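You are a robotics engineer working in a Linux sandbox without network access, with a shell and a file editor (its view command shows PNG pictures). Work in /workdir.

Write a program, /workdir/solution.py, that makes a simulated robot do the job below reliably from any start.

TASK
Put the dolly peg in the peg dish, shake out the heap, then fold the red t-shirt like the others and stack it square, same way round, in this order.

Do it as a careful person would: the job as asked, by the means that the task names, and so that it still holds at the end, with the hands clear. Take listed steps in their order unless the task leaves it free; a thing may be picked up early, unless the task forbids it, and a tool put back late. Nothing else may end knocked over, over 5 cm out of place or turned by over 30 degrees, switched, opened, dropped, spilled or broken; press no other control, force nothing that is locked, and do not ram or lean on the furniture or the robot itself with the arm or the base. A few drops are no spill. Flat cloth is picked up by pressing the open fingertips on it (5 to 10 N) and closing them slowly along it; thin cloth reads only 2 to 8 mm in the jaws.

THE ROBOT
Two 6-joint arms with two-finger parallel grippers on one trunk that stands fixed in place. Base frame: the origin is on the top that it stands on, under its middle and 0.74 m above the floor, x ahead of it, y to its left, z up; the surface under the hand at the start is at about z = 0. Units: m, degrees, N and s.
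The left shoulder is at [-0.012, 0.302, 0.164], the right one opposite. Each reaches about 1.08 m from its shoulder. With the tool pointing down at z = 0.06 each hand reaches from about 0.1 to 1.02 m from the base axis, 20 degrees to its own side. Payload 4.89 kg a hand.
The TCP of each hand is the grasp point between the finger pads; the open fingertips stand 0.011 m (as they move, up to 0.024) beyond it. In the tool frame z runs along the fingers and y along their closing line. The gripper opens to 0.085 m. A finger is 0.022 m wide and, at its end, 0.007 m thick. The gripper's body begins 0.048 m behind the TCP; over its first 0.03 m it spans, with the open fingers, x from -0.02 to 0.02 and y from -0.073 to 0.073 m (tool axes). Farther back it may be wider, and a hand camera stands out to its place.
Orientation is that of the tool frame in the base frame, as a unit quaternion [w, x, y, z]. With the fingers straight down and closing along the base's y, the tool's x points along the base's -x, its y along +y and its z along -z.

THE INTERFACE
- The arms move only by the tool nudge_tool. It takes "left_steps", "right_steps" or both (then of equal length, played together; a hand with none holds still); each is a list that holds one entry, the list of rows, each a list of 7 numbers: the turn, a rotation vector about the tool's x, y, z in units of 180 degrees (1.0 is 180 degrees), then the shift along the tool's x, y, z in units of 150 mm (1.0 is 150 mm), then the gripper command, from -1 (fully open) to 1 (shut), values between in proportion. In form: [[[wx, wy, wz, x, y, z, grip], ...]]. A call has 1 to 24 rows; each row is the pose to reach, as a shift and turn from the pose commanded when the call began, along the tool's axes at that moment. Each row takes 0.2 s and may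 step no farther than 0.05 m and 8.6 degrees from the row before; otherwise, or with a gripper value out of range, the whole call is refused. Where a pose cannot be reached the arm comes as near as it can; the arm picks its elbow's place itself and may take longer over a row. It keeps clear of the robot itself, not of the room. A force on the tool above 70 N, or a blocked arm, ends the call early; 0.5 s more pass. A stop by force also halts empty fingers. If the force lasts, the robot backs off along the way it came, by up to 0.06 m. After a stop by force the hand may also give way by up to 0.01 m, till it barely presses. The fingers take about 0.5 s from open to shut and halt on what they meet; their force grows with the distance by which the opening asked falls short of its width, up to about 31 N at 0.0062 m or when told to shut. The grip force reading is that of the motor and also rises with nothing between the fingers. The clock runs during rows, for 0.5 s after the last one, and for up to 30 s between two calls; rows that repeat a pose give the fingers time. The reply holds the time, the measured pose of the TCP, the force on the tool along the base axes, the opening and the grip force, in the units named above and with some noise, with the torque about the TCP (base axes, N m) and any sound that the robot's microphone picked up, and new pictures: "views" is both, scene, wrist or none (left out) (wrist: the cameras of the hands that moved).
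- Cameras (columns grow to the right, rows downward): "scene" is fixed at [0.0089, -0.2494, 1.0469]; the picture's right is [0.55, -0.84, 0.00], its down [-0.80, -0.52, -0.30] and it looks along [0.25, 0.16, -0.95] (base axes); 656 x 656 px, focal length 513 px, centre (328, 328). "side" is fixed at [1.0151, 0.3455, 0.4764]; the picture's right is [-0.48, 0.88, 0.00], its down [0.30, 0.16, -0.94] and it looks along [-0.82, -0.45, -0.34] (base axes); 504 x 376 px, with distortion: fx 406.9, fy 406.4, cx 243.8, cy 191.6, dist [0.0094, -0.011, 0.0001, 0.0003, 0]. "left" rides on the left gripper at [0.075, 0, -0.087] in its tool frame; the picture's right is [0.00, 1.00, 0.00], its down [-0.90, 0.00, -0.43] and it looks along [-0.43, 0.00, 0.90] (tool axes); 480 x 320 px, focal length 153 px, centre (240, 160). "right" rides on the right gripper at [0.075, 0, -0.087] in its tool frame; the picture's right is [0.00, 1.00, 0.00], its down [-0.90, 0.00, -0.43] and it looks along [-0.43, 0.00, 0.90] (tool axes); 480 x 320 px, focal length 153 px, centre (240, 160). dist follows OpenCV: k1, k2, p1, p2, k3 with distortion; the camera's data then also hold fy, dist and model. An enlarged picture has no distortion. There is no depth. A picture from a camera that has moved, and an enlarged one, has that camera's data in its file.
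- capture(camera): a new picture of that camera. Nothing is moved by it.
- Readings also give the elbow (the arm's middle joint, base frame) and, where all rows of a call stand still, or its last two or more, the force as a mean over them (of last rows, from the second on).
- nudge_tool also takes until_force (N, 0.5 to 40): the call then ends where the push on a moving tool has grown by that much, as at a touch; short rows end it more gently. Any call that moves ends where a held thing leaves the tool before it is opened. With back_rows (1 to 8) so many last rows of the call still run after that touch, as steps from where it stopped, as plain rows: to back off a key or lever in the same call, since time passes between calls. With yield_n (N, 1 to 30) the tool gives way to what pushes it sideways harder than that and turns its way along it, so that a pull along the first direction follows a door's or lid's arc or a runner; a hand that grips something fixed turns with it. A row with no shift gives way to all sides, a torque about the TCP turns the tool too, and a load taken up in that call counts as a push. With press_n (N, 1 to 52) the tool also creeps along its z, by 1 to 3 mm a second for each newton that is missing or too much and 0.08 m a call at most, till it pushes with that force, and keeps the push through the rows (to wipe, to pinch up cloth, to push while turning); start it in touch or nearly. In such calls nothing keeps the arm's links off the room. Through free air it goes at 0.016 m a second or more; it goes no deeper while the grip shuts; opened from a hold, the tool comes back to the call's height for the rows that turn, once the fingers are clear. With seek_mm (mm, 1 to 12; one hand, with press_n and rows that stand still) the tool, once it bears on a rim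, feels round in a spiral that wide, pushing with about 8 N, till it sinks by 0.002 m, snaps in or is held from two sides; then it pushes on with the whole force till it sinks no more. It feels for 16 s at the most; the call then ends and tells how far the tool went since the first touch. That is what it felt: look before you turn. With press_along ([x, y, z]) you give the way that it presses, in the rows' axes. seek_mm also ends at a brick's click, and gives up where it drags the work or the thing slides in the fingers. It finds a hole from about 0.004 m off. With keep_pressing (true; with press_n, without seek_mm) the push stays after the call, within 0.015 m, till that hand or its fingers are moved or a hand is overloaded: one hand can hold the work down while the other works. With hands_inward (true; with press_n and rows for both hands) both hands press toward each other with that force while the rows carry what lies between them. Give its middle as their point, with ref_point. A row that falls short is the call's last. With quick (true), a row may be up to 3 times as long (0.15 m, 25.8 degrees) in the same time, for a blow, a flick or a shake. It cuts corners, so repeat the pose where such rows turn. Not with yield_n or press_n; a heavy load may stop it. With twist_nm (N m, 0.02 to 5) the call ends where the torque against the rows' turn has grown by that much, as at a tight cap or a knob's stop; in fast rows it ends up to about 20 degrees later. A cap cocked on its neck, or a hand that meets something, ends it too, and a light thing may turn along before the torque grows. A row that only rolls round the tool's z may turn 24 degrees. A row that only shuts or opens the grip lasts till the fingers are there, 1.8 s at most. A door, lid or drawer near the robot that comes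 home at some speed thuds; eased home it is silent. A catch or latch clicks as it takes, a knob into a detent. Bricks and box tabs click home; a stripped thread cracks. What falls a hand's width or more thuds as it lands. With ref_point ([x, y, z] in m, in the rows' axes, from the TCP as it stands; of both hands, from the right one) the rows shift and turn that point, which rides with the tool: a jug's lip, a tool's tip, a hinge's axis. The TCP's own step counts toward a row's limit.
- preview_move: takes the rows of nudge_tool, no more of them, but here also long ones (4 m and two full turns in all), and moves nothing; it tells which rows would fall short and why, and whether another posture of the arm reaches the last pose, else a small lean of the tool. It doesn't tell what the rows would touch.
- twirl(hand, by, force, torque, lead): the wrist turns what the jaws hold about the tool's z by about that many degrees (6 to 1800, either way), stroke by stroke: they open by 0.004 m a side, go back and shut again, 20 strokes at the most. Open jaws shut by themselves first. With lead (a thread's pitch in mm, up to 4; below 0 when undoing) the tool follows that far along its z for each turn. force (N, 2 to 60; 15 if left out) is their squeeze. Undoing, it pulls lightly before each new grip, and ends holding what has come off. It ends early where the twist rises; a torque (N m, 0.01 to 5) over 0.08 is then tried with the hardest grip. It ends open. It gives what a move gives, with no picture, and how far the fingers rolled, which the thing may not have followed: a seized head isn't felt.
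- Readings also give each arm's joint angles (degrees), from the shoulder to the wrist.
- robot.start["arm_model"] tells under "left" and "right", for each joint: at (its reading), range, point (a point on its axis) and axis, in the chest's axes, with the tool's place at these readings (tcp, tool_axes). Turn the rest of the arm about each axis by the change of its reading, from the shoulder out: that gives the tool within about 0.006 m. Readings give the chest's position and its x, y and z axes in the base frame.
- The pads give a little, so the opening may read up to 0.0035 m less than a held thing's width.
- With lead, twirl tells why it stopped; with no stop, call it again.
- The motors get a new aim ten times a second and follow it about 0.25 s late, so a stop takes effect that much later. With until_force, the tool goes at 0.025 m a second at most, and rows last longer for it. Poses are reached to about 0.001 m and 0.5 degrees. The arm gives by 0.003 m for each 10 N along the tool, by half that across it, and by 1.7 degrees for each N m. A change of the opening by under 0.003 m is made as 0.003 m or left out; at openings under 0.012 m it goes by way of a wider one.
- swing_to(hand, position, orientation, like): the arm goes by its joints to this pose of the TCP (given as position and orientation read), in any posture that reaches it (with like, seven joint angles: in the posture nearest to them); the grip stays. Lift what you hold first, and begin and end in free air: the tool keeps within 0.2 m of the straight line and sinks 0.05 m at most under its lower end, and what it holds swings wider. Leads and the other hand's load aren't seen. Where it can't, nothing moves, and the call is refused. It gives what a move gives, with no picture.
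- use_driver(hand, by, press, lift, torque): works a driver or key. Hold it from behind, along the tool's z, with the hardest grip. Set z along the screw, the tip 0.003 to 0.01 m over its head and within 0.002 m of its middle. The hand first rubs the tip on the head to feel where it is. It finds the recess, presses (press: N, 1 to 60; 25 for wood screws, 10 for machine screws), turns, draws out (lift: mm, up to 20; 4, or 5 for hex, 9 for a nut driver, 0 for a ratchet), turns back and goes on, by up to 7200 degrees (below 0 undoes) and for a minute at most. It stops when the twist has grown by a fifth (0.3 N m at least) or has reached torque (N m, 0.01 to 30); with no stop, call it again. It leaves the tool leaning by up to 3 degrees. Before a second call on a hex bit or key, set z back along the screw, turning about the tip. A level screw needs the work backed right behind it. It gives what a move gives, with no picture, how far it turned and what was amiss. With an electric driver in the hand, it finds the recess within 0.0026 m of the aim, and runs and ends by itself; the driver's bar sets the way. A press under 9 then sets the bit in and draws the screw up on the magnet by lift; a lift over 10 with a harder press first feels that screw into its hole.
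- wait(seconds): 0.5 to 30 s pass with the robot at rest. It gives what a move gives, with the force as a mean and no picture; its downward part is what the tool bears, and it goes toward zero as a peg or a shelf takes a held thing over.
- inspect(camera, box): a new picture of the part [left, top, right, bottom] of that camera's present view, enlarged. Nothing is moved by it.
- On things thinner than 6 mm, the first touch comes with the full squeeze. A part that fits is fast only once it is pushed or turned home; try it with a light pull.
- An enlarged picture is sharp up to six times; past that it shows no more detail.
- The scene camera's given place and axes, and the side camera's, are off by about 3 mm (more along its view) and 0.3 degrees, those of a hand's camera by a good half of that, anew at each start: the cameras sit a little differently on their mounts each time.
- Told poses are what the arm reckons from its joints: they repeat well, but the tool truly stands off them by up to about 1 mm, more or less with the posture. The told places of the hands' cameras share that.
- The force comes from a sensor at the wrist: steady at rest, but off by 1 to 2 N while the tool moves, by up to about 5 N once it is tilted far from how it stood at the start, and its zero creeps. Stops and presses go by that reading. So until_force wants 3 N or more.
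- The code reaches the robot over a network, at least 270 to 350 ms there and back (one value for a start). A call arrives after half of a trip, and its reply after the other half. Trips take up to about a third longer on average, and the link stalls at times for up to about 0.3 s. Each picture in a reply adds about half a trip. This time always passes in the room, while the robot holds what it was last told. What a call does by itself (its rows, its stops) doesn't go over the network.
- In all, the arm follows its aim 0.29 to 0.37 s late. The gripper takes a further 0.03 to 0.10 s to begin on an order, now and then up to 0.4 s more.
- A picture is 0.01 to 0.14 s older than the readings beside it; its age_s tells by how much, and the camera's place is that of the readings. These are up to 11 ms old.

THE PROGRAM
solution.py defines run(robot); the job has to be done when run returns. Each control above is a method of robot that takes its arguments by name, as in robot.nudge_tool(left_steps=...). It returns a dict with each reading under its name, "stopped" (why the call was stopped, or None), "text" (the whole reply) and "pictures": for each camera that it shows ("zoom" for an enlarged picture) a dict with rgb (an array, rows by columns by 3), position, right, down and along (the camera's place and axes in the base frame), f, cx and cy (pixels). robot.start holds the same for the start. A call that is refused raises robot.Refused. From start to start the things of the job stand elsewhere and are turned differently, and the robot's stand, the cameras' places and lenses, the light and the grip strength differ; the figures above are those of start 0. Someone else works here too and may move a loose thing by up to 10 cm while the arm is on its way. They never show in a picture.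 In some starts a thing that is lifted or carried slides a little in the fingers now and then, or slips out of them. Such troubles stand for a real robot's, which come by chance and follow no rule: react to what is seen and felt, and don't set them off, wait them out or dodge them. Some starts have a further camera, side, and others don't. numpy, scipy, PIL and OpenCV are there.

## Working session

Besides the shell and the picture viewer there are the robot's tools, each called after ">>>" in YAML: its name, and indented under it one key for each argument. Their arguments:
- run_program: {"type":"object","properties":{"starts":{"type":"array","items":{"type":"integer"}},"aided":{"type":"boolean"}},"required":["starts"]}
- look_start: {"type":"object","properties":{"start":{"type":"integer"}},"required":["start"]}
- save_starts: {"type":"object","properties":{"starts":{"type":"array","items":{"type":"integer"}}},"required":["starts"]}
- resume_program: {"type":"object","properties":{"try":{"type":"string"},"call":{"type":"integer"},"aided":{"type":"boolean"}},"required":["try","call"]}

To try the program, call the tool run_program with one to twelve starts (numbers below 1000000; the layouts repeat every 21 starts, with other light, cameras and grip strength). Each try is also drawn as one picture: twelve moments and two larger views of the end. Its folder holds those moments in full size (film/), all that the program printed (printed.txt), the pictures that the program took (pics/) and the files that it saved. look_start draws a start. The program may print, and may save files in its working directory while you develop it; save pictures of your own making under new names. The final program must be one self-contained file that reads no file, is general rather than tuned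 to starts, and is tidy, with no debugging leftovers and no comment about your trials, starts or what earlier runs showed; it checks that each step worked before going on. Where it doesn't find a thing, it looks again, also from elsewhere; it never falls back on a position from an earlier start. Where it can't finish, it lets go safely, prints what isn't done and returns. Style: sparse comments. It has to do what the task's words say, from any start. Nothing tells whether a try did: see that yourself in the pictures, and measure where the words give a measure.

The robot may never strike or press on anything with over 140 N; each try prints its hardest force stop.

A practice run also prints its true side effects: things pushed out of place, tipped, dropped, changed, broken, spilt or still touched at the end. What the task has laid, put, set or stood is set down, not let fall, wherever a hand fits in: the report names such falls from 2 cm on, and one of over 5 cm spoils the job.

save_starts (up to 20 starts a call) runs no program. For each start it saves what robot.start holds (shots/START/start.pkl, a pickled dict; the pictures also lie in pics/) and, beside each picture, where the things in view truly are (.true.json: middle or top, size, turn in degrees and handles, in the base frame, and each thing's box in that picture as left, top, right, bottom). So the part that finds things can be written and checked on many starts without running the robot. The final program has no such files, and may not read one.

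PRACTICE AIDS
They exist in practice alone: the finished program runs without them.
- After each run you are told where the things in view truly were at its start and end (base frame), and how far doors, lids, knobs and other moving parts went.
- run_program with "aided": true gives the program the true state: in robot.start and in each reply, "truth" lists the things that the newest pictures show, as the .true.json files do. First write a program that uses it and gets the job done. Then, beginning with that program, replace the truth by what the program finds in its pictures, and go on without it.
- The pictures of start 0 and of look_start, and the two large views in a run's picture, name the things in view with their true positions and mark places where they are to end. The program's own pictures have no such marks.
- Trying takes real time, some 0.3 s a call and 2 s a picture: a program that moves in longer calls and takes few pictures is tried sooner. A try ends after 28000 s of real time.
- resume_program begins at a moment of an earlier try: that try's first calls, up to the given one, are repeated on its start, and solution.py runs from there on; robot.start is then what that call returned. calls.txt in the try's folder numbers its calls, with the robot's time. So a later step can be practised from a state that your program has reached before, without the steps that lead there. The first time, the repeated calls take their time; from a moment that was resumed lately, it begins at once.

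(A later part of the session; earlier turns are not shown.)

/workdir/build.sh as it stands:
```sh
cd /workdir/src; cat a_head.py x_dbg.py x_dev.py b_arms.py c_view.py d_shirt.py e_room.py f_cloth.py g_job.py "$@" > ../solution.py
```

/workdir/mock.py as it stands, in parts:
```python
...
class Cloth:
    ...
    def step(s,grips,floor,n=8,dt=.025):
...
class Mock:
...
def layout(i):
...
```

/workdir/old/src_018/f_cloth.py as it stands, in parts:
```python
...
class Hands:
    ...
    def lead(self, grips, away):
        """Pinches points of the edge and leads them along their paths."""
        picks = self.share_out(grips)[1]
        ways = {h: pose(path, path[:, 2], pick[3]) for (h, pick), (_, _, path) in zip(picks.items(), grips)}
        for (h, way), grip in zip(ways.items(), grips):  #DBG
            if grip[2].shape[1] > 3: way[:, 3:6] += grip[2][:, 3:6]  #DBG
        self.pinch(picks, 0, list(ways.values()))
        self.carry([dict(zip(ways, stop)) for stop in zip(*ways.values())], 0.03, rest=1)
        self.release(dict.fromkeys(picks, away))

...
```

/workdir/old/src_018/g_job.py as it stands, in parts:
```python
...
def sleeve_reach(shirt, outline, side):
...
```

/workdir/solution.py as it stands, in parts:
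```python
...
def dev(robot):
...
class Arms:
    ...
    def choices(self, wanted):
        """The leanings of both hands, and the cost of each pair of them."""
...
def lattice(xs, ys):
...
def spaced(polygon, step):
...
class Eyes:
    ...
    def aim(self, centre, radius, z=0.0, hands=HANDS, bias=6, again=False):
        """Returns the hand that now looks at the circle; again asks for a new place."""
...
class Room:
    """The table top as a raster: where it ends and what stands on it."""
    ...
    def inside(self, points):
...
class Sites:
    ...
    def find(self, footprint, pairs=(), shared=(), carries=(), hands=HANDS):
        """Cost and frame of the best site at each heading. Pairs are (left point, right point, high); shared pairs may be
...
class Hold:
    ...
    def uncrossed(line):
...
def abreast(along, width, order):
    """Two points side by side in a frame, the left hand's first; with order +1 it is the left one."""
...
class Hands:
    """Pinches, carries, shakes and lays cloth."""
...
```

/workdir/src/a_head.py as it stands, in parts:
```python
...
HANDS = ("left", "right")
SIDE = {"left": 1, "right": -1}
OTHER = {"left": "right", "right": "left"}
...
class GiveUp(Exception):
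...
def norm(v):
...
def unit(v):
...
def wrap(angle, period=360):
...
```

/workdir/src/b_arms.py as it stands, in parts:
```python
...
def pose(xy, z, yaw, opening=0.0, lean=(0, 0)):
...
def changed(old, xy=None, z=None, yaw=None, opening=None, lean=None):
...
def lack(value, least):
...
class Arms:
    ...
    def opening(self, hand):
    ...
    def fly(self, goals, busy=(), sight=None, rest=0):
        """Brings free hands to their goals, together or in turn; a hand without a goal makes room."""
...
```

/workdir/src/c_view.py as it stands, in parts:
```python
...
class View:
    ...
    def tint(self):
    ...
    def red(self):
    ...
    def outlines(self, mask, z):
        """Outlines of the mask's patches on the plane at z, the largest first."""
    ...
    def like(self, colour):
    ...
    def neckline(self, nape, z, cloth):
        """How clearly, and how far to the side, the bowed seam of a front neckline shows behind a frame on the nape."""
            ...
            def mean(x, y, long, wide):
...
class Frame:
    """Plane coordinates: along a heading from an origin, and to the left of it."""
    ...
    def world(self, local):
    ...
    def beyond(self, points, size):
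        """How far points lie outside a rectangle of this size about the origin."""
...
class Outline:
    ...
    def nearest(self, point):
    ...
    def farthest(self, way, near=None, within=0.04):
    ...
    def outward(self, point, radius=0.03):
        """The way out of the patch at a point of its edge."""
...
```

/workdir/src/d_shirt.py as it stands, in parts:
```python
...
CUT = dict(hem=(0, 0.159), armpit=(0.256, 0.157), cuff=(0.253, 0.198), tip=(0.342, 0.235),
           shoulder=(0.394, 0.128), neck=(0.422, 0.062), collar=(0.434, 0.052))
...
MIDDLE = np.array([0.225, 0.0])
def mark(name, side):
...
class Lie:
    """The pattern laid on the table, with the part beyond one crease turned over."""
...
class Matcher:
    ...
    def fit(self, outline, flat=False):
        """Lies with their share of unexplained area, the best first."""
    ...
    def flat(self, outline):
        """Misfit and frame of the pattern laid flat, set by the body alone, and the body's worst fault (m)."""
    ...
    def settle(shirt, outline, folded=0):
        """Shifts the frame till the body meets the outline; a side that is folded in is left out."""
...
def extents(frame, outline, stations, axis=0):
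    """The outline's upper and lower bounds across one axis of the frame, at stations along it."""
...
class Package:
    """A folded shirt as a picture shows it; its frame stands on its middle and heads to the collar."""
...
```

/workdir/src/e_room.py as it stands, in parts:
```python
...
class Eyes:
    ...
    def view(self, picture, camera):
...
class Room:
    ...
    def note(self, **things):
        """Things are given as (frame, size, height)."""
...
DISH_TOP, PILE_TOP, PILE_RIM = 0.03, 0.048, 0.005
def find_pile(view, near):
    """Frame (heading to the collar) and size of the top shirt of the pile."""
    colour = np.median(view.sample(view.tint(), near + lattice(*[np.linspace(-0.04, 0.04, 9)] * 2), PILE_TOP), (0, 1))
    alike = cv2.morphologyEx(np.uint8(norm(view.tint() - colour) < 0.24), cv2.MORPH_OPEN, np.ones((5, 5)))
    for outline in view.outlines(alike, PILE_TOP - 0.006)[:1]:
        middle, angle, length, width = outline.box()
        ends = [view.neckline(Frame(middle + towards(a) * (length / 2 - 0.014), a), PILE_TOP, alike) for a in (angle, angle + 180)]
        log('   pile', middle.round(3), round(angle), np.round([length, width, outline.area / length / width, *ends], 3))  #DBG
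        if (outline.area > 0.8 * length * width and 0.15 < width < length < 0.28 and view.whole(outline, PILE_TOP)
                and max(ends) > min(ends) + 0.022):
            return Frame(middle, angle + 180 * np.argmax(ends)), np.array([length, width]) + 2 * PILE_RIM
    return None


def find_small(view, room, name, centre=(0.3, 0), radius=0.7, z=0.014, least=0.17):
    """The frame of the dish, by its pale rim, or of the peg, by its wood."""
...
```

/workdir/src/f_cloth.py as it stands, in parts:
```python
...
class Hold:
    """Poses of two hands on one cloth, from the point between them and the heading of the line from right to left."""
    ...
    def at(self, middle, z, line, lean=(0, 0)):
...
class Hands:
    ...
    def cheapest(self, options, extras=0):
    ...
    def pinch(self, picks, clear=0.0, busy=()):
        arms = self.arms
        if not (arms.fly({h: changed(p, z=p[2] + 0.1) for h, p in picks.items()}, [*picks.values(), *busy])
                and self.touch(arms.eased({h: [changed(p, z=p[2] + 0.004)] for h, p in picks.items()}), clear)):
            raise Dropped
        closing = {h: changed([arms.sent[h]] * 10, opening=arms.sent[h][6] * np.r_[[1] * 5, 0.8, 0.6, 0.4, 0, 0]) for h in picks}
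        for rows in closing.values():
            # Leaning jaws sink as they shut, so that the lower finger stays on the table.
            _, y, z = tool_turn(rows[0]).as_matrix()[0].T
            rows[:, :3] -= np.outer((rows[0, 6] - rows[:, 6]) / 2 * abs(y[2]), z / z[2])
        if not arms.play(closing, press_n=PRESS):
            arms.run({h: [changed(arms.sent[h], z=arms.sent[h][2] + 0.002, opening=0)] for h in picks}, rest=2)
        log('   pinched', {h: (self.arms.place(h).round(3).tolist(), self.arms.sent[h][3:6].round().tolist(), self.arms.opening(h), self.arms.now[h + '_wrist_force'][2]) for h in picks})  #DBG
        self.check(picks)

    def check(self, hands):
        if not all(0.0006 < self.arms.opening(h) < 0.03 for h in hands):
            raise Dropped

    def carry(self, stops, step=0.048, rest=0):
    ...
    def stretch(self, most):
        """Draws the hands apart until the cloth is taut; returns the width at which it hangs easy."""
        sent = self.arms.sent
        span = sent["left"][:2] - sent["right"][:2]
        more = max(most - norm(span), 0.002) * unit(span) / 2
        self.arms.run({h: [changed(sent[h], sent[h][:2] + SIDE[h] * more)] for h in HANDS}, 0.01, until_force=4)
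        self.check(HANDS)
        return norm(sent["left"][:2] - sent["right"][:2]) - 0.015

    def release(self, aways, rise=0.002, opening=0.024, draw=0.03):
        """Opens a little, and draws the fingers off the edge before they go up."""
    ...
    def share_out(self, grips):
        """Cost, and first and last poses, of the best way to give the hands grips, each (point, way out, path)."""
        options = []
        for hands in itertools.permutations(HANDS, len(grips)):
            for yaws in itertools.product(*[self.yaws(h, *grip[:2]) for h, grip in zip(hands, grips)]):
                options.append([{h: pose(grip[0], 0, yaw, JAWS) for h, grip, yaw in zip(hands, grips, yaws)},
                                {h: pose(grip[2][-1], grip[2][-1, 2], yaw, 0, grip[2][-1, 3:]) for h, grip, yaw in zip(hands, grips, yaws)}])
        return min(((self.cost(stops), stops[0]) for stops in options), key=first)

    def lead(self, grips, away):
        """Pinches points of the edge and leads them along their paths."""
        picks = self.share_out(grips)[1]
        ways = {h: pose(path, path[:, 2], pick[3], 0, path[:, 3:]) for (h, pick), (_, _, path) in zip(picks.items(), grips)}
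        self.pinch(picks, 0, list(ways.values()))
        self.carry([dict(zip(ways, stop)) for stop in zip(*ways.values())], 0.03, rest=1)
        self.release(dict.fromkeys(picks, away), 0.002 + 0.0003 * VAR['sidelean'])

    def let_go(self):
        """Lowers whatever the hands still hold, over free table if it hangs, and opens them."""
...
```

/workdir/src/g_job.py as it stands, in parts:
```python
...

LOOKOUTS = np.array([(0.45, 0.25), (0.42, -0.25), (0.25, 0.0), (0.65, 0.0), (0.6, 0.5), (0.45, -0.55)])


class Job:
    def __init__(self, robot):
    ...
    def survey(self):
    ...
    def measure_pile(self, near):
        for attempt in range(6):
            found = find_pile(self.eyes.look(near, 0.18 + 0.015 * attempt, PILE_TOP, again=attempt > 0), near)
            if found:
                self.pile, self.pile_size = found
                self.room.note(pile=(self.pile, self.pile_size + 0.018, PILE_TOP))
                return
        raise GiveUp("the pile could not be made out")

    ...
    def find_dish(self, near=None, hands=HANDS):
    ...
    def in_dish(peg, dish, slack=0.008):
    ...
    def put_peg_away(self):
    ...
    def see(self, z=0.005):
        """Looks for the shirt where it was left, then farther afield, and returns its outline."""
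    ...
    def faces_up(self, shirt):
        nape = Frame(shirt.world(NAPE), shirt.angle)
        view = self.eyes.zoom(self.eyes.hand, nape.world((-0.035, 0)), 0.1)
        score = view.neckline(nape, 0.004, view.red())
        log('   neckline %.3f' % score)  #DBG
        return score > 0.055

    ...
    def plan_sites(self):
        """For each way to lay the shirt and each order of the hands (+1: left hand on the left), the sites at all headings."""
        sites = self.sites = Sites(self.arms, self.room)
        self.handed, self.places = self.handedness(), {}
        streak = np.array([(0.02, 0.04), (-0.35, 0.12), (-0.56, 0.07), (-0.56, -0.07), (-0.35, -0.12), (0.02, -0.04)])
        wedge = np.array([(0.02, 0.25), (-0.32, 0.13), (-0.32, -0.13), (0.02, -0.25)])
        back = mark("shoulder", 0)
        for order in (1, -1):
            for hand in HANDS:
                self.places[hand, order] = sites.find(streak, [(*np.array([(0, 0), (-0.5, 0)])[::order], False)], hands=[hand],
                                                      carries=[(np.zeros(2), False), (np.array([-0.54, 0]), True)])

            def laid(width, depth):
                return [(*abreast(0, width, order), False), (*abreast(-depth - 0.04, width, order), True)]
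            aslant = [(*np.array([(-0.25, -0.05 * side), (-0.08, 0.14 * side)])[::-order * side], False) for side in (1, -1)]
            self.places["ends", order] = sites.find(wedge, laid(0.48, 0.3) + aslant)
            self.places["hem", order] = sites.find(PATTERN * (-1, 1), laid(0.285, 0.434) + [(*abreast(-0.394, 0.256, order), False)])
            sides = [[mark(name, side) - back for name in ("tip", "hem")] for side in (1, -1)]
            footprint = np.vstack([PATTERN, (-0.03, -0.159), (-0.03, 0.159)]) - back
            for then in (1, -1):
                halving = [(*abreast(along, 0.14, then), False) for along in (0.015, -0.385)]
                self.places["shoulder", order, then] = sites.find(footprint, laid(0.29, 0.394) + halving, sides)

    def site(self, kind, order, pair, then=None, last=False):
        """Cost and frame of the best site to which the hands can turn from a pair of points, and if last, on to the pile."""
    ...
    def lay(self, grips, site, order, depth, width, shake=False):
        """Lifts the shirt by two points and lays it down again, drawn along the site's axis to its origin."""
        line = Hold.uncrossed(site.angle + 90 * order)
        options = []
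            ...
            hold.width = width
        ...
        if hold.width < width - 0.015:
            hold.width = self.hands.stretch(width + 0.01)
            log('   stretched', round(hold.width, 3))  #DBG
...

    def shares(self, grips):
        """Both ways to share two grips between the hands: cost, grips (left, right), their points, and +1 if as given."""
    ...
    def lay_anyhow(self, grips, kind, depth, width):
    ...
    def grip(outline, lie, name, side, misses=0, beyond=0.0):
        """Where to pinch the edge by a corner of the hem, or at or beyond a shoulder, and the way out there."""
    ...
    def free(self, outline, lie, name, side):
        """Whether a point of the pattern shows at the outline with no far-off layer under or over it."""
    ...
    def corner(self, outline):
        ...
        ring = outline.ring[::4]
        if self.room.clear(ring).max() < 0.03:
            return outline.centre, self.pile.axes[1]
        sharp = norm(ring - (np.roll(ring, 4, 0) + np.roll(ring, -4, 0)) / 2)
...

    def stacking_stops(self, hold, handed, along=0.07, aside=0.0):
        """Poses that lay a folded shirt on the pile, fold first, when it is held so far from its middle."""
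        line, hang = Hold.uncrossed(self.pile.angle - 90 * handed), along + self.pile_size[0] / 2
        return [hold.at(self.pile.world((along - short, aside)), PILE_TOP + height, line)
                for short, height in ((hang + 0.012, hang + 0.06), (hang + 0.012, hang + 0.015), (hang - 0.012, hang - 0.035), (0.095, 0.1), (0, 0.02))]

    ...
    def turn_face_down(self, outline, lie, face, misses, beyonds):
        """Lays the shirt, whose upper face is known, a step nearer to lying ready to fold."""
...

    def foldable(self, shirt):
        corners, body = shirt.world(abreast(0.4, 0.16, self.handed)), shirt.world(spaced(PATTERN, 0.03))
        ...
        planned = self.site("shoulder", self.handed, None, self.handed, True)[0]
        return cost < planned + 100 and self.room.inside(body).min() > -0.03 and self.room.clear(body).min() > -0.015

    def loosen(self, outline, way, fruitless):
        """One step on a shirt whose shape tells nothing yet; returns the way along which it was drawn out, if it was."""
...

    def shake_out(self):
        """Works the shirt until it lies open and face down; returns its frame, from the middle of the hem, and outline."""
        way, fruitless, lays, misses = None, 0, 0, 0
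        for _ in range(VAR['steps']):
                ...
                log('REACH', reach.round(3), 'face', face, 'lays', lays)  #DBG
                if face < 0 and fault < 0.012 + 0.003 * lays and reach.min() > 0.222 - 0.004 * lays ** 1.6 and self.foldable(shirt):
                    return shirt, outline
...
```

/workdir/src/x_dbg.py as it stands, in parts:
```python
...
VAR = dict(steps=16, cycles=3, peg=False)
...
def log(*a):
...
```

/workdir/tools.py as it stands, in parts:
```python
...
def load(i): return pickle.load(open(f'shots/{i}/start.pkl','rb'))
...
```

```bash
cd /workdir && python3 - <<'EOF'
import re
def sub(path, pairs):
    s=open(path).read()
    for a,b in pairs:
        assert s.count(a)==1,(path,a,s.count(a))
        s=s.replace(a,b)
    open(path,'w').write(s)

sub('src/e_room.py',[
('''    """Frame (heading to the collar) and size of the top shirt of the pile."""''','''    """Frame (heading to the collar), size and colour of the top shirt of the pile."""'''),
('''    alike = cv2.morphologyEx(np.uint8(norm(view.tint() - colour) < 0.24), cv2.MORPH_OPEN, np.ones((5, 5)))
''','''    alike = view.like(colour)
'''),
('''PILE_TOP, alike) for a in''','''PILE_TOP, alike)[0] for a in'''),
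('''np.array([length, width]) + 2 * PILE_RIM
''','''np.array([length, width]) + 2 * PILE_RIM, colour
'''),
])

sub('src/f_cloth.py',[
('''        arms = self.arms
        if not (arms.fly({h: changed(p, z=p[2] + 0.1)''','''        arms = self.arms
        if min(self.room.clear(p[:2]) for p in picks.values()) < 0.04:
            clear = max(clear, 0.02)
        if not (arms.fly({h: changed(p, z=p[2] + 0.1)'''),
('''    def check(self, hands):
        if not all(0.0006 < self.arms.opening(h) < 0.03 for h in hands):''','''    def check(self, hands, least=0.0006):
        if not all(least < self.arms.opening(h) < 0.03 for h in hands):'''),
('''0.01, until_force=4)
        self.check(HANDS)
        return norm(sent["left"][:2] - sent["right"][:2]) - 0.015''','''0.01, until_force=3)
        self.check(HANDS)
        return norm(sent["left"][:2] - sent["right"][:2]) - 0.012'''),
('''each (point, way out, path)."""''','''each (point, way out, path)."""'''),
('''{h: pose(grip[2][-1], grip[2][-1, 2], yaw, 0, grip[2][-1, 3:]) for''','''{h: pose(grip[2][-1], grip[2][-1, 2], yaw) for'''),
('''pose(path, path[:, 2], pick[3], 0, path[:, 3:])''','''pose(path, path[:, 2], pick[3])'''),
('''self.release(dict.fromkeys(picks, away), 0.002 + 0.0003 * VAR['sidelean'])''','''self.release(dict.fromkeys(picks, away))'''),
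])

s=open('src/g_job.py').read()
head=s[:s.index('    def shake_out(self):')]
open('src/g_job.py','w').write(head+'''    def handy(self, outline, lie, name):
        """Whether both corners of the hem, or both shoulders, can be taken where they lie."""
        return (all(self.free(outline, lie, name, side) for side in (1, -1))
                and min(map(first, self.shares([self.grip(outline, lie, name, side) for side in (1, -1)]))) < 150)

    def shake_out(self):
        """Works the shirt until it lies open and face down; returns its frame, from the middle of the hem, and outline."""
        way, fruitless, lays, misses, shaken = None, 0, 0, 0, False
        while self.arms.now["time_s"] < TOO_LATE:
            outline = self.see()
            misfit, lie = self.matcher.fit(outline)[0]
            flat_misfit, shirt, fault = self.matcher.flat(outline)
            log('   fit %.2f flat %.2f fault %.3f' % (misfit, flat_misfit, fault), lie.numbers.round(2))  #DBG
            last_way, way, face = way, None, 0
            if flat_misfit < 0.18:
                face = 1 if self.faces_up(shirt) else -1
                reach = np.array([sleeve_reach(shirt, outline, side) for side in (1, -1)])
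                log('REACH', reach.round(3), 'face', face, 'lays', lays)  #DBG
                if face < 0 and fault < 0.012 + 0.003 * lays and reach.min() > 0.22 - 0.009 * lays and self.foldable(shirt, lays):
                    return shirt, outline
                # Held beyond the shoulder, a sleeve curls less; held by the neck, one that is doubled over falls free.
                beyonds = np.where((reach < 0.178) & (lays % 2 == 0), -0.04, np.clip(reach - 0.165, 0.01, 0.035))
                misfit, lie = flat_misfit, Lie(*shirt.world(MIDDLE), shirt.angle)
            pair = [name for name in ("shoulder", "hem") if misfit < 0.18 and self.handy(outline, lie, name)]
            try:
                if not pair or misses > 1:
                    way, fruitless = self.loosen(outline, last_way, fruitless), fruitless + 1
                elif "hem" in pair and (lays % 6 == 5 or len(pair) == 1):
                    lays += 1
                    self.lay_anyhow([self.grip(outline, lie, "hem", s, misses) for s in (1, -1)], "hem", 0.434, 0.285)
                elif face:
                    lays += 1
                    way = self.turn_face_down(outline, lie, face, misses, beyonds)
                else:
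                    self.lay_anyhow([self.grip(outline, lie, "shoulder", s, misses) for s in (1, -1)], "shoulder", 0.394, 0.256)
                fruitless, misses = 0 if pair else fruitless, 0
            except Dropped:
                log('   DROPPED', [self.arms.opening(h) for h in HANDS])  #DBG
                misses += 1
                self.hands.let_go()
        raise GiveUp("the shirt would not lie open")

    # ------------------------------------------------------------ folding and stacking

    def tried(self, step, *arguments):
        """Does a step with the cloth, and lets go safely if it fails."""
        try:
            step(*arguments)
        except Dropped:
            log('   DROPPED', [self.arms.opening(h) for h in HANDS])  #DBG
            self.hands.let_go()

    @staticmethod
    def fold_grip(shirt, outline, name, side, crease):
        """Point, way out and path of a place on the edge that is turned in along a crease."""
        ahead, aside = shirt.axes * [[1], [side]]
        if name == "hem":
            corner = outline.farthest(aside - 0.6 * ahead, shirt.world(mark(name, side)), 0.08)
            point, out, slack, low = outline.nearest(corner + 0.02 * ahead + 0.005 * aside), aside, 0.004, 0.012
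        else:
            point = outline.farthest(aside, shirt.world((0.325, side * 0.22)), 0.1)
            band = outline.ring[(norm(outline.ring - shirt.world((0.325, side * 0.2))) < 0.075) & ((point - outline.ring) @ aside < 0.02)]
            point = outline.nearest(band.mean(0) if len(band) else point)
            out, slack, low = outline.outward(point), 0.024, 0.024
        along, far = shirt.local(point) * (1, side)
        start, end = point - 0.007 * out, shirt.world((along, side * (2 * crease + slack - far)))
        log('   grip', name, np.round([along, far], 3))  #DBG
        share = np.arange(1, 7) / 6
        heights = low * share + 0.3 * norm(end - start) * np.sin(np.pi * share)
        return start, out, np.c_[start + np.outer((1 - np.cos(np.pi * share)) / 2, end - start), heights]

    def fold_side(self, shirt, outline, side):
        """Turns one side in: with both hands where they can, and then what still stands out."""
        crease = self.pile_size[1] / 2
        for _ in range(4):
            over = (side * extents(shirt, outline, (0.035, 0.25, 0.28, 0.31, 0.35))).max(0) - crease
            log('   over', side, over.round(3))  #DBG
            names = [name for name, worst in (("sleeve", over[1:].max()), ("hem", over[0])) if worst > 0.018]
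            if not names:
                break
            grips = [self.fold_grip(shirt, outline, name, side, crease) for name in names]
            cost = self.hands.share_out(grips)[0]
            log('fold', side, names, round(cost))  #DBG
            self.tried(self.hands.lead, grips[:1] if cost > 80 else grips, -side * shirt.axes[1])
            outline = self.see()
        return outline

    def strip(self, shirt, outline):
        """The frame of the shirt with its sides turned in, and its fault (1 at the limit)."""
        stations = np.arange(0.03, 0.39, 0.025)
        sides = extents(shirt, outline, stations)
        slope, aside = stats.siegelslopes(sides.mean(0), stations)
        frame = Frame(shirt.world((0, aside)), shirt.angle + np.degrees(slope))
        hem = np.median(extents(frame, outline, np.linspace(-0.07, 0.07, 8), 1)[1])
        length, widths = frame.local(outline.ring)[:, 0].max() - hem, np.ptp(sides, axis=0)
        log('strip', np.round([aside, np.degrees(slope), hem, length], 3), widths.round(3))  #DBG
        fault = max(abs(length - CUT["collar"][0]) / 0.02, np.abs(widths + 0.008 - self.pile_size[1]).max() / 0.035)
        return Frame(frame.world((hem, 0)), frame.angle), fault

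    def halve(self, strip, outline, depth):
        """Brings the shoulders of the strip over onto its hem."""
        ahead, aside = strip.axes
        options = []
        for order in (1, -1):
            corners = {h: outline.farthest(ahead + 1.2 * SIDE[h] * order * aside) for h in HANDS}
            for yaws in itertools.product(*[self.hands.yaws(h, corners[h], ahead) for h in HANDS]):
                hold = Hold({h: pose(corners[h] - 0.016 * SIDE[h] * order * aside - depth * ahead, 0, yaw, 0.045,
                                     -3 * ahead - 8 * SIDE[h] * order * aside) for h, yaw in zip(HANDS, yaws)}, 8)
                options.append([hold.picks, hold.at(strip.world((0.04, 0)), 0.035, hold.line, 20 * ahead)])
        hold = Hold(self.hands.cheapest(options)[0], 8)
        along, off = strip.local(hold.middle)
        skew, end = wrap(hold.line - strip.angle - 90, 180), 0.422 - along
        log('halve', np.round([along, off, hold.width, skew], 3))  #DBG
        self.hands.pinch(hold.picks, 0.016)
        hold.width += 0.01
        stops = [hold.at(strip.world((s, off)), z, hold.line - 2 * share * skew, 20 * share * ahead) for s, z, share in (
            (along - 0.02, 0.06, 0.15), (along - 0.09, 0.14, 0.45), (0.21, 0.185, 0.7), (end + 0.1, 0.13, 0.9), (end, 0.038, 1))]
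        self.hands.carry(stops, 0.03, rest=1)
        self.centre, self.radius = strip.world((0.11, 0)), 0.18
        self.hands.release(dict.fromkeys(HANDS, -ahead), 0.015, 0.034, 0.05)

    def fold(self, shirt, outline, ease):
        """Folds the open shirt in three and then in half; returns the package, or None if a fold went wrong."""
        self.centre, self.radius = shirt.world(MIDDLE), 0.28
        outline = self.fold_side(shirt, outline, 1)
        shirt = self.matcher.settle(shirt, outline, 1)[0]
        outline = self.fold_side(shirt, outline, -1)
        for depth in (0.01, 0.015, 0.02):
            strip, fault = self.strip(shirt, outline)
            if fault > ease:
                log('BAD STRIP %.2f' % fault)  #DBG
                return None
            self.tried(self.halve, strip, outline, depth)
            outline = self.see(0.018)
            if np.ptp(outline.ring @ strip.axes[0]) < 0.38:
                return Package(self.view, outline, strip.angle + 180, 0.025)
        return None

    def table_fault(self, folded):
        """How far a package on the table is from being fit to stack (1 at the limit); it settles a little as it is carried."""
        faults = [*np.abs(folded.size + 0.005 - self.pile_size) / 0.021, folded.jut / 0.013, (0.92 - folded.fill) / 0.08, folded.creases / 0.052]
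        log('folded', folded.frame.origin.round(3), round(folded.frame.angle), 'size', folded.size.round(3), 'fill %.2f jut %.3f collar %.3f %.3f creases %.3f' % (folded.fill, folded.jut, folded.collar, folded.collar_aside, folded.creases), np.round(faults, 2))  #DBG
        return max(faults)

    def pile_fault(self, folded):
        """How far a package is from lying neat and square on the pile (1 at the limit)."""
        local = self.pile.local(folded.outline.ring)
        edges = np.abs([local.max(0), local.min(0)] - np.outer((1, -1), self.pile_size / 2))
        below = [o.ring for o in self.view.outlines(self.view.like(self.pile_colour), PILE_TOP) if o.area > 0.001]
        showing = [folded.frame.beyond(ring, folded.size) for ring in below]
        faults = [*np.abs(folded.size - self.pile_size) / 0.021, edges.max() / 0.019, folded.jut / 0.012, (0.92 - folded.fill) / 0.07,
                  folded.creases / 0.03, (0.09 - folded.collar) / 0.042, abs(folded.collar_aside) / 0.019,
                  max([out.max() for out in showing if out.min() < 0.02], default=0) / 0.022]
        log('folded', folded.frame.origin.round(3), round(folded.frame.angle), 'size', folded.size.round(3), 'fill %.2f jut %.3f collar %.3f %.3f creases %.3f' % (folded.fill, folded.jut, folded.collar, folded.collar_aside, folded.creases), np.round(faults, 2))  #DBG
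        log('RESULT', self.pile.local(folded.frame.origin).round(3), round(wrap(folded.frame.angle - self.pile.angle)), (folded.size - self.pile_size).round(3), 'fault %.2f' % max(faults))  #DBG
        return max(faults)

    def lift_over(self, folded, deeper, least):
        """Takes the folded shirt by both sides near its collar and lays it on the pile."""
        ahead, aside = folded.frame.axes
        along, options = folded.size[0] / 2 - 0.05 - deeper, []
        edges = extents(folded.frame, folded.outline, [along])[:, 0]
        for handed in (1, -1):
            spots = folded.frame.world([(along, edge - np.sign(edge) * (0.018 + deeper)) for edge in edges])[::-handed]
            for yaws in itertools.product(*[self.hands.yaws(h, spot, aside) for h, spot in zip(HANDS, spots)]):
                hold = Hold({h: pose(spot, 0, yaw, 0.055, 10 * SIDE[h] * handed * aside) for h, spot, yaw in zip(HANDS, spots, yaws)}, 10)
                hold.width += 0.004
                options.append([hold.picks, *self.stacking_stops(hold, handed, along, edges.mean())])
        picks, *stops = self.hands.cheapest(options)
        hold = Hold(picks, 10)
        log('stack', hold.middle.round(3), round(hold.line), 'width %.3f along %.3f' % (hold.width, along))  #DBG
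        self.hands.pinch(picks, 0.02)
        self.hands.check(HANDS, least)
        top = stops[0]["left"][2]
        self.hands.carry([hold.at(hold.middle - 0.03 * ahead, 0.1, hold.line), hold.at(hold.middle - 0.12 * ahead, top, hold.line), stops[0]], rest=3)
        self.centre, self.radius = self.pile.origin, 0.18
        self.hands.carry(stops[1:], 0.03, rest=1)
        log('   laid', {h: self.arms.sent[h][3:6].round().tolist() for h in HANDS})  #DBG
        outs = {h: unit(stops[-1][h][:2] - stops[-1][OTHER[h]][:2]) for h in HANDS}
        inward = max(-self.arms.sent[h][4:6] @ out for h, out in outs.items())
        self.hands.release(outs, np.clip(0.019 - 0.0004 * inward, 0.008, 0.016), 0.04)

    def stack(self, folded, ease):
        """Brings a neat package onto the pile; returns its fault there, or None if it didn't get there."""
        for deeper, least in ((0, 0.0048), (0.003, 0.0048), (0.006, 0.0006)):
            if self.table_fault(folded) > ease:
                break
            self.measure_pile(self.pile.origin)
            self.tried(self.lift_over, folded, deeper, least)
            if norm(self.centre - self.pile.origin) < 0.01:
                outline = self.see(PILE_TOP + 0.02)
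                return self.pile_fault(Package(self.view, outline, self.pile.angle, PILE_TOP + 0.027))
            outline = self.see(0.018)
            folded = Package(self.view, outline, folded.frame.angle, 0.025)
        return None

    def put_shirt_away(self):
        """Shakes out, folds and stacks the shirt, and begins anew where it isn't neat, asking a little less each time."""
        self.plan_sites()
        for ease in (1, 1, 1.1, 1.2, 1.3, 1.5, LAST):
            ease = LAST if self.arms.now["time_s"] > LATE else ease
            log('ROUND', ease, round(self.arms.now['time_s']))  #DBG
            folded = self.fold(*self.shake_out(), ease)
            fault = folded and self.stack(folded, ease)
            if fault is not None and fault <= ease:
                self.room.note(pile=(self.pile, self.pile_size + 0.018, 2 * PILE_TOP))
                if fault > 1.25:
                    print("Not done: the red t-shirt is on the pile, but not quite neat and square")
                return
        raise GiveUp("the red t-shirt could not be folded and stacked")

    def finish(self):
        """Makes sure that the peg has stayed in its dish."""
        dish = self.find_dish(self.room.things["dish"][0].origin)
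        peg = find_small(self.view, self.room, "peg", dish.origin, 0.145, 0.02)
        if peg and not self.in_dish(peg, dish, 0.04):
            self.put_peg_away()


def run(robot):
    job = Job(robot)
    try:
        job.survey()
        job.put_peg_away()
        job.put_shirt_away()
        job.finish()
    except (GiveUp, robot.Refused) as reason:
        print("Not done:", reason)
    finally:
        job.stand_back()
''')
sub('src/g_job.py',[
('''(0.6, 0.5), (0.45, -0.55)])
''','''(0.6, 0.5), (0.45, -0.55)])
LATE, TOO_LATE = 2400, 3300
LAST = 4
'''),
('''way, fruitless, lays, misses, shaken = None, 0, 0, 0, False''','''way, fruitless, lays, misses = None, 0, 0, 0'''),
('''self.pile, self.pile_size = found''','''self.pile, self.pile_size, self.pile_colour = found'''),
('''view.neckline(nape, 0.004, view.red())
''','''view.neckline(nape, 0.004, view.red())[0]
'''),
('''            hold.width = self.hands.stretch(width + 0.01)''','''            hold.width = self.hands.stretch(min(width + 0.01, hold.width + 0.06))'''),
('''        if self.room.clear(ring).max() < 0.03:
''','''        if outline.depth(self.pile.origin) > 0.03:
            return self.pile.origin, self.pile.axes[1]
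        if self.room.clear(ring).max() < 0.03:
'''),
('''    def foldable(self, shirt):''','''    def foldable(self, shirt, lays):'''),
('''cost < planned + 100 and''','''cost < planned + 100 + 15 * lack(lays, 4) * 0 and'''),
])
EOF
grep -n "lack(lays" src/g_job.py
```

```text
365:        return cost < planned + 100 + 15 * lack(lays, 4) * 0 and self.room.inside(body).min() > -0.03 and self.room.clear(body).min() > -0.015
```

```bash
cd /workdir && python3 - <<'EOF'
def sub(path, pairs):
    s=open(path).read()
    for a,b in pairs:
        assert s.count(a)==1,(path,a,s.count(a))
        s=s.replace(a,b)
    open(path,'w').write(s)
s=open('src/g_job.py').read()
s=s[:s.index('    def stack(self, folded, ease):')]+'''    def stack(self, folded, ease):
        """Brings a neat package onto the pile; returns its fault there, which is endless if it didn't get there."""
        for deeper, least in ((0, 0.0048), (0.003, 0.0048), (0.006, 0.0006)):
            if self.table_fault(folded) > ease or self.room.clear(folded.frame.origin) < 0.05:
                break
            self.measure_pile(self.pile.origin)
            if self.tried(self.lift_over, folded, deeper, least):
                outline = self.see(PILE_TOP + 0.02)
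                return self.pile_fault(Package(self.view, outline, self.pile.angle, PILE_TOP + 0.027))
            outline = self.see(0.018)
            folded = Package(self.view, outline, folded.frame.angle, 0.025)
        return np.inf

    def put_shirt_away(self):
        """Shakes out, folds and stacks the shirt; where it isn't neat, begins anew and asks a little less."""
        self.plan_sites()
        dump(self)  #DBG
        for count in itertools.count():
            ease = 4 if self.arms.now["time_s"] > LATE else np.clip(0.93 + 0.07 * count, 1, 1.3)
            log('ROUND', ease, round(self.arms.now['time_s']))  #DBG
            folded = self.fold(*self.shake_out(), ease)
            fault = self.stack(folded, ease) if folded else np.inf
            if fault <= ease:
                break
        self.room.note(pile=(self.pile, self.pile_size + 0.018, 2 * PILE_TOP))
        if fault > 1.3:
            raise GiveUp("it is on the pile, but not quite neat and square")

    def check_peg(self):
        dish = self.find_dish(self.room.things["dish"][0].origin)
        peg = find_small(self.view, self.room, "peg", dish.origin, 0.145, 0.02)
        if peg and not self.in_dish(peg, dish, 0.04):
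            self.put_peg_away()

    def attempt(self, name, step):
        try:
            step()
        except Exception as reason:
            import traceback; log(traceback.format_exc())  #DBG
            print(f"Not done: {name} ({reason})")
            if self.hands:
                self.hands.let_go()
            return False
        return True


def run(robot):
    if dev(robot): return  #DBG
    job = Job(robot)
    if job.attempt("the whole job", job.survey):
        job.attempt("putting the peg in the dish", job.put_peg_away)
        job.attempt("folding and stacking the red t-shirt", job.put_shirt_away)
        job.attempt("the last look at the peg", job.check_peg)
        job.hands.let_go()
'''
open('src/g_job.py','w').write(s)
sub('src/g_job.py',[
('''LATE, TOO_LATE = 2400, 3300
LAST = 4
''','''LATE, TOO_LATE = 2200, 3000
LATE, TOO_LATE = 1150, 1500  #DBG
'''),
('def foldable(self, shirt, lays):','def foldable(self, shirt):'),
('self.foldable(shirt, lays)','self.foldable(shirt)'),
(' + 15 * lack(lays, 4) * 0',''),
('''            self.hands.let_go()

    @staticmethod
    def fold_grip''','''            self.hands.let_go()
            return False
        return True

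    @staticmethod
    def fold_grip'''),
('''        line, hang = Hold.uncrossed(self.pile.angle - 90 * handed), along + self.pile_size[0] / 2
        return [hold.at(self.pile.world((along - short, aside)), PILE_TOP + height, line)''',
'''        aim = Frame(self.pile.world((0, -LOPSIDED[0])), self.pile.angle - LOPSIDED[1])
        line, hang = Hold.uncrossed(aim.angle - 90 * handed), along + self.pile_size[0] / 2
        return [hold.at(aim.world((along - short, aside)), PILE_TOP + height, line)'''),
('''LATE, TOO_LATE = 2200, 3000
''','''LATE, TOO_LATE = 2200, 3000
LOPSIDED = (0.006, 3)  # shift (m) and turn of a package as it settles, since one side is folded over the other
'''),
('''                self.places["shoulder", order, then] = sites.find(footprint, laid(0.29, 0.394) + halving, sides)''',
'''                lifting = [(*abreast(-0.345, 0.25, then), False)] * VAR.get('w', 3)
                self.places["shoulder", order, then] = sites.find(footprint, laid(0.29, 0.394) + halving + lifting, sides)'''),
])
EOF
cat > src/x_dbg.py <<'EOF'
import time as _t, os as _os, pickle as _pk, sys as _sys
_T0 = _t.time(); _LOG = []
VAR = dict()
def log(*a):
    line = ' '.join(str(x) for x in a); _LOG.append(line)
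    if VAR.get('print'): print(line)
    else: open('log.txt', 'a').write(line + '\n')
def truth(arms):
    return [(x.get('lies_open'), x.get('top_z')) for x in arms.now.get('truth', []) if x['name'] == 'red t-shirt'] or ''
np.set_printoptions(suppress=True, linewidth=200)
def dump(job):
    if VAR.get('mock'): return
    r = job.room; F = lambda f: (f.origin, f.angle)
    _pk.dump(dict(model=job.robot.start['arm_model'], edge=r.edge.astype('f4'), fixed=r.fixed, things={k: (F(v[0]), *v[1:]) for k, v in r.things.items()},
                  pile_size=job.pile_size, pile_colour=job.pile_colour), open('state.pkl', 'wb'))
def revive(robot, path, centre, radius=0.3):
    d = _pk.load(open(path, 'rb'))
    class R:
        start = {**robot.start, 'arm_model': d['model']}
        def __getattr__(s, k): return getattr(robot, k)
    job = Job(R())
    r = job.room = Room.__new__(Room)
    r.cells = r.CORNER + r.CELL * lattice(*map(np.arange, r.SHAPE)); r.edge, r.fixed, r.things = d['edge'], d['fixed'], {}
    r.note(**{k: (Frame(*v[0]), *v[1:]) for k, v in d['things'].items()})
    job.pile, job.pile_size, job.pile_colour = r.things['pile'][0], d['pile_size'], d.get('pile_colour')
    job.arms.ground, job.hands = r.height, Hands(job.arms, r)
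    job.centre, job.radius = np.array(centre, float), radius
    job.plan_sites()
    return job
EOF
sh build.sh && cat > t26.py <<'EOF'
from mock import *
import solution as S
S.VAR['mock']=1; S.log=lambda *a:None
for i in map(int,sys.argv[1].split(',')):
    m=Mock(i,layout(i),verbose=False); job=S.Job(m); job.survey(); job.find_dish()
    out=[]
    for w in (0,1,3):
        S.VAR['w']=w; job.plan_sites(); h=job.handed
        c,f=job.site('shoulder',h,None,h,True)
        pts=f.world(S.abreast(-0.345,0.16,h)); e=S.unit(pts[0]-pts[1])
        picks={k:S.pose(p,0,job.hands.yaws(k,p,e)[0],0.055,-10*S.SIDE[k]*e) for k,p in zip(S.HANDS,pts)}
        best=[]
        for y in ((0,0),(0,1),(1,0),(1,1)):
            picks={k:S.pose(p,0,job.hands.yaws(k,p,e)[yy],0.055,-10*S.SIDE[k]*e) for k,p,yy in zip(S.HANDS,pts,y)}
            best.append(job.arms.choices(picks)[1].min())
        body=f.world(S.spaced(S.PATTERN,0.03)-S.mark('shoulder',0))
        out.append('w%d c%3.0f %s %3.0f pinch %3.0f clr %.2f in %.2f'%(w,c,f.origin.round(2),f.angle,min(best),job.room.clear(body).min(),job.room.inside(body).min()))
    print(i,' | '.join(out),flush=True)
EOF
(python3 t26.py 0,1,2,3,4,5,6,7,8,9,10 > v/o1.txt 2>&1 &) ; python3 t26.py 11,12,13,14,15,16,17,18,19,20 > v/o2.txt 2>&1; sleep 20; cat v/o1.txt v/o2.txt
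```

```text
0 w0 c 41 [ 0.33 -0.3 ] 225 pinch   0 clr 0.07 in 0.03 | w1 c 41 [ 0.33 -0.3 ] 225 pinch   0 clr 0.07 in 0.03 | w3 c 41 [ 0.33 -0.3 ] 225 pinch   0 clr 0.07 in 0.03
1 w0 c 30 [0.53 0.34]  45 pinch  16 clr 0.07 in 0.05 | w1 c 36 [0.56 0.29]  38 pinch  12 clr 0.06 in 0.05 | w3 c 46 [0.58 0.27]  38 pinch   3 clr 0.03 in 0.03
2 w0 c 31 [0.73 0.11] 330 pinch   0 clr 0.07 in 0.02 | w1 c 31 [0.73 0.11] 330 pinch   0 clr 0.07 in 0.02 | w3 c 31 [0.73 0.11] 330 pinch   0 clr 0.07 in 0.02
3 w0 c 31 [0.57 0.34]  45 pinch   9 clr 0.07 in 0.05 | w1 c 36 [0.57 0.34]  45 pinch   9 clr 0.07 in 0.05 | w3 c 42 [0.67 0.09] 330 pinch   0 clr 0.07 in 0.01
4 w0 c 14 [0.61 0.3 ]  45 pinch   0 clr 0.10 in 0.05 | w1 c 15 [0.61 0.3 ]  45 pinch   0 clr 0.10 in 0.05 | w3 c 16 [0.6  0.31]  52 pinch   0 clr 0.11 in 0.05
5 w0 c106 [0.78 0.3 ] 338 pinch   0 clr 0.07 in 0.02 | w1 c107 [0.78 0.3 ] 338 pinch   0 clr 0.07 in 0.02 | w3 c110 [0.78 0.3 ] 338 pinch   0 clr 0.07 in 0.02
6 w0 c 29 [0.56 0.29]  38 pinch  12 clr 0.05 in 0.05 | w1 c 35 [0.56 0.29]  38 pinch  12 clr 0.05 in 0.05 | w3 c 43 [0.6  0.29]  38 pinch   5 clr 0.04 in 0.05
7 w0 c 36 [0.55 0.34]  45 pinch  13 clr 0.06 in 0.08 | w1 c 39 [0.57 0.34]  45 pinch   9 clr 0.05 in 0.06 | w3 c 49 [0.57 0.34]  45 pinch   9 clr 0.05 in 0.06
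8 w0 c 89 [0.48 0.35]  38 pinch  37 clr 0.06 in 0.02 | w1 c117 [0.47 0.36]  45 pinch  24 clr 0.05 in 0.01 | w3 c151 [0.49 0.34]  45 pinch  18 clr 0.05 in -0.01
9 w0 c 22 [0.63 0.32]  45 pinch   0 clr 0.07 in 0.05 | w1 c 23 [0.63 0.32]  45 pinch   0 clr 0.07 in 0.05 | w3 c 25 [0.63 0.32]  45 pinch   0 clr 0.07 in 0.05
11 w0 c 50 [0.53 0.36]  45 pinch  22 clr 0.03 in 0.09 | w1 c 62 [0.53 0.34]  45 pinch  16 clr 0.03 in 0.09 | w3 c 80 [0.53 0.34]  45 pinch  16 clr 0.03 in 0.09
12 w0 c 26 [0.66 0.29]  38 pinch   0 clr 0.09 in 0.02 | w1 c 26 [0.64 0.01] 322 pinch   0 clr 0.07 in 0.02 | w3 c 27 [0.64 0.01] 322 pinch   0 clr 0.07 in 0.02
13 w0 c 40 [0.59 0.34]  45 pinch   5 clr 0.06 in 0.04 | w1 c 43 [0.59 0.34]  45 pinch   5 clr 0.06 in 0.04 | w3 c 49 [0.58 0.35]  52 pinch   0 clr 0.07 in 0.03
14 w0 c 13 [0.61 0.3 ]  45 pinch   0 clr 0.09 in 0.05 | w1 c 14 [0.61 0.28]  45 pinch   0 clr 0.10 in 0.04 | w3 c 15 [0.61 0.28]  45 pinch   0 clr 0.10 in 0.04
15 w0 c 13 [0.61 0.3 ]  45 pinch   0 clr 0.14 in 0.05 | w1 c 14 [0.61 0.28]  45 pinch   0 clr 0.13 in 0.04 | w3 c 14 [0.6  0.29]  52 pinch   0 clr 0.12 in 0.05
16 w0 c 42 [0.54 0.31]  38 pinch  21 clr 0.05 in 0.04 | w1 c 44 [0.67 0.11] 330 pinch   0 clr 0.07 in 0.01 | w3 c 46 [0.67 0.11] 330 pinch   0 clr 0.07 in 0.01
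17 w0 c 15 [0.63 0.3 ]  45 pinch   0 clr 0.10 in 0.05 | w1 c 15 [0.63 0.3 ]  45 pinch   0 clr 0.10 in 0.05 | w3 c 16 [0.63 0.3 ]  45 pinch   0 clr 0.10 in 0.05
18 w0 c 77 [0.54 0.41]  52 pinch  18 clr 0.06 in 0.02 | w1 c 88 [0.54 0.41]  52 pinch  18 clr 0.06 in 0.02 | w3 c 93 [0.52 0.4 ]  60 pinch   3 clr 0.05 in 0.01
19 w0 c 52 [0.55 0.36]  45 pinch  18 clr 0.05 in 0.02 | w1 c 63 [0.55 0.36]  45 pinch  18 clr 0.05 in 0.02 | w3 c 79 [0.52 0.37]  52 pinch  10 clr 0.04 in 0.03
20 w0 c119 [0.8  0.32] 338 pinch   0 clr 0.03 in 0.06 | w1 c121 [0.8  0.32] 338 pinch   0 clr 0.03 in 0.06 | w3 c124 [0.8  0.32] 338 pinch   0 clr 0.03 in 0.06
```

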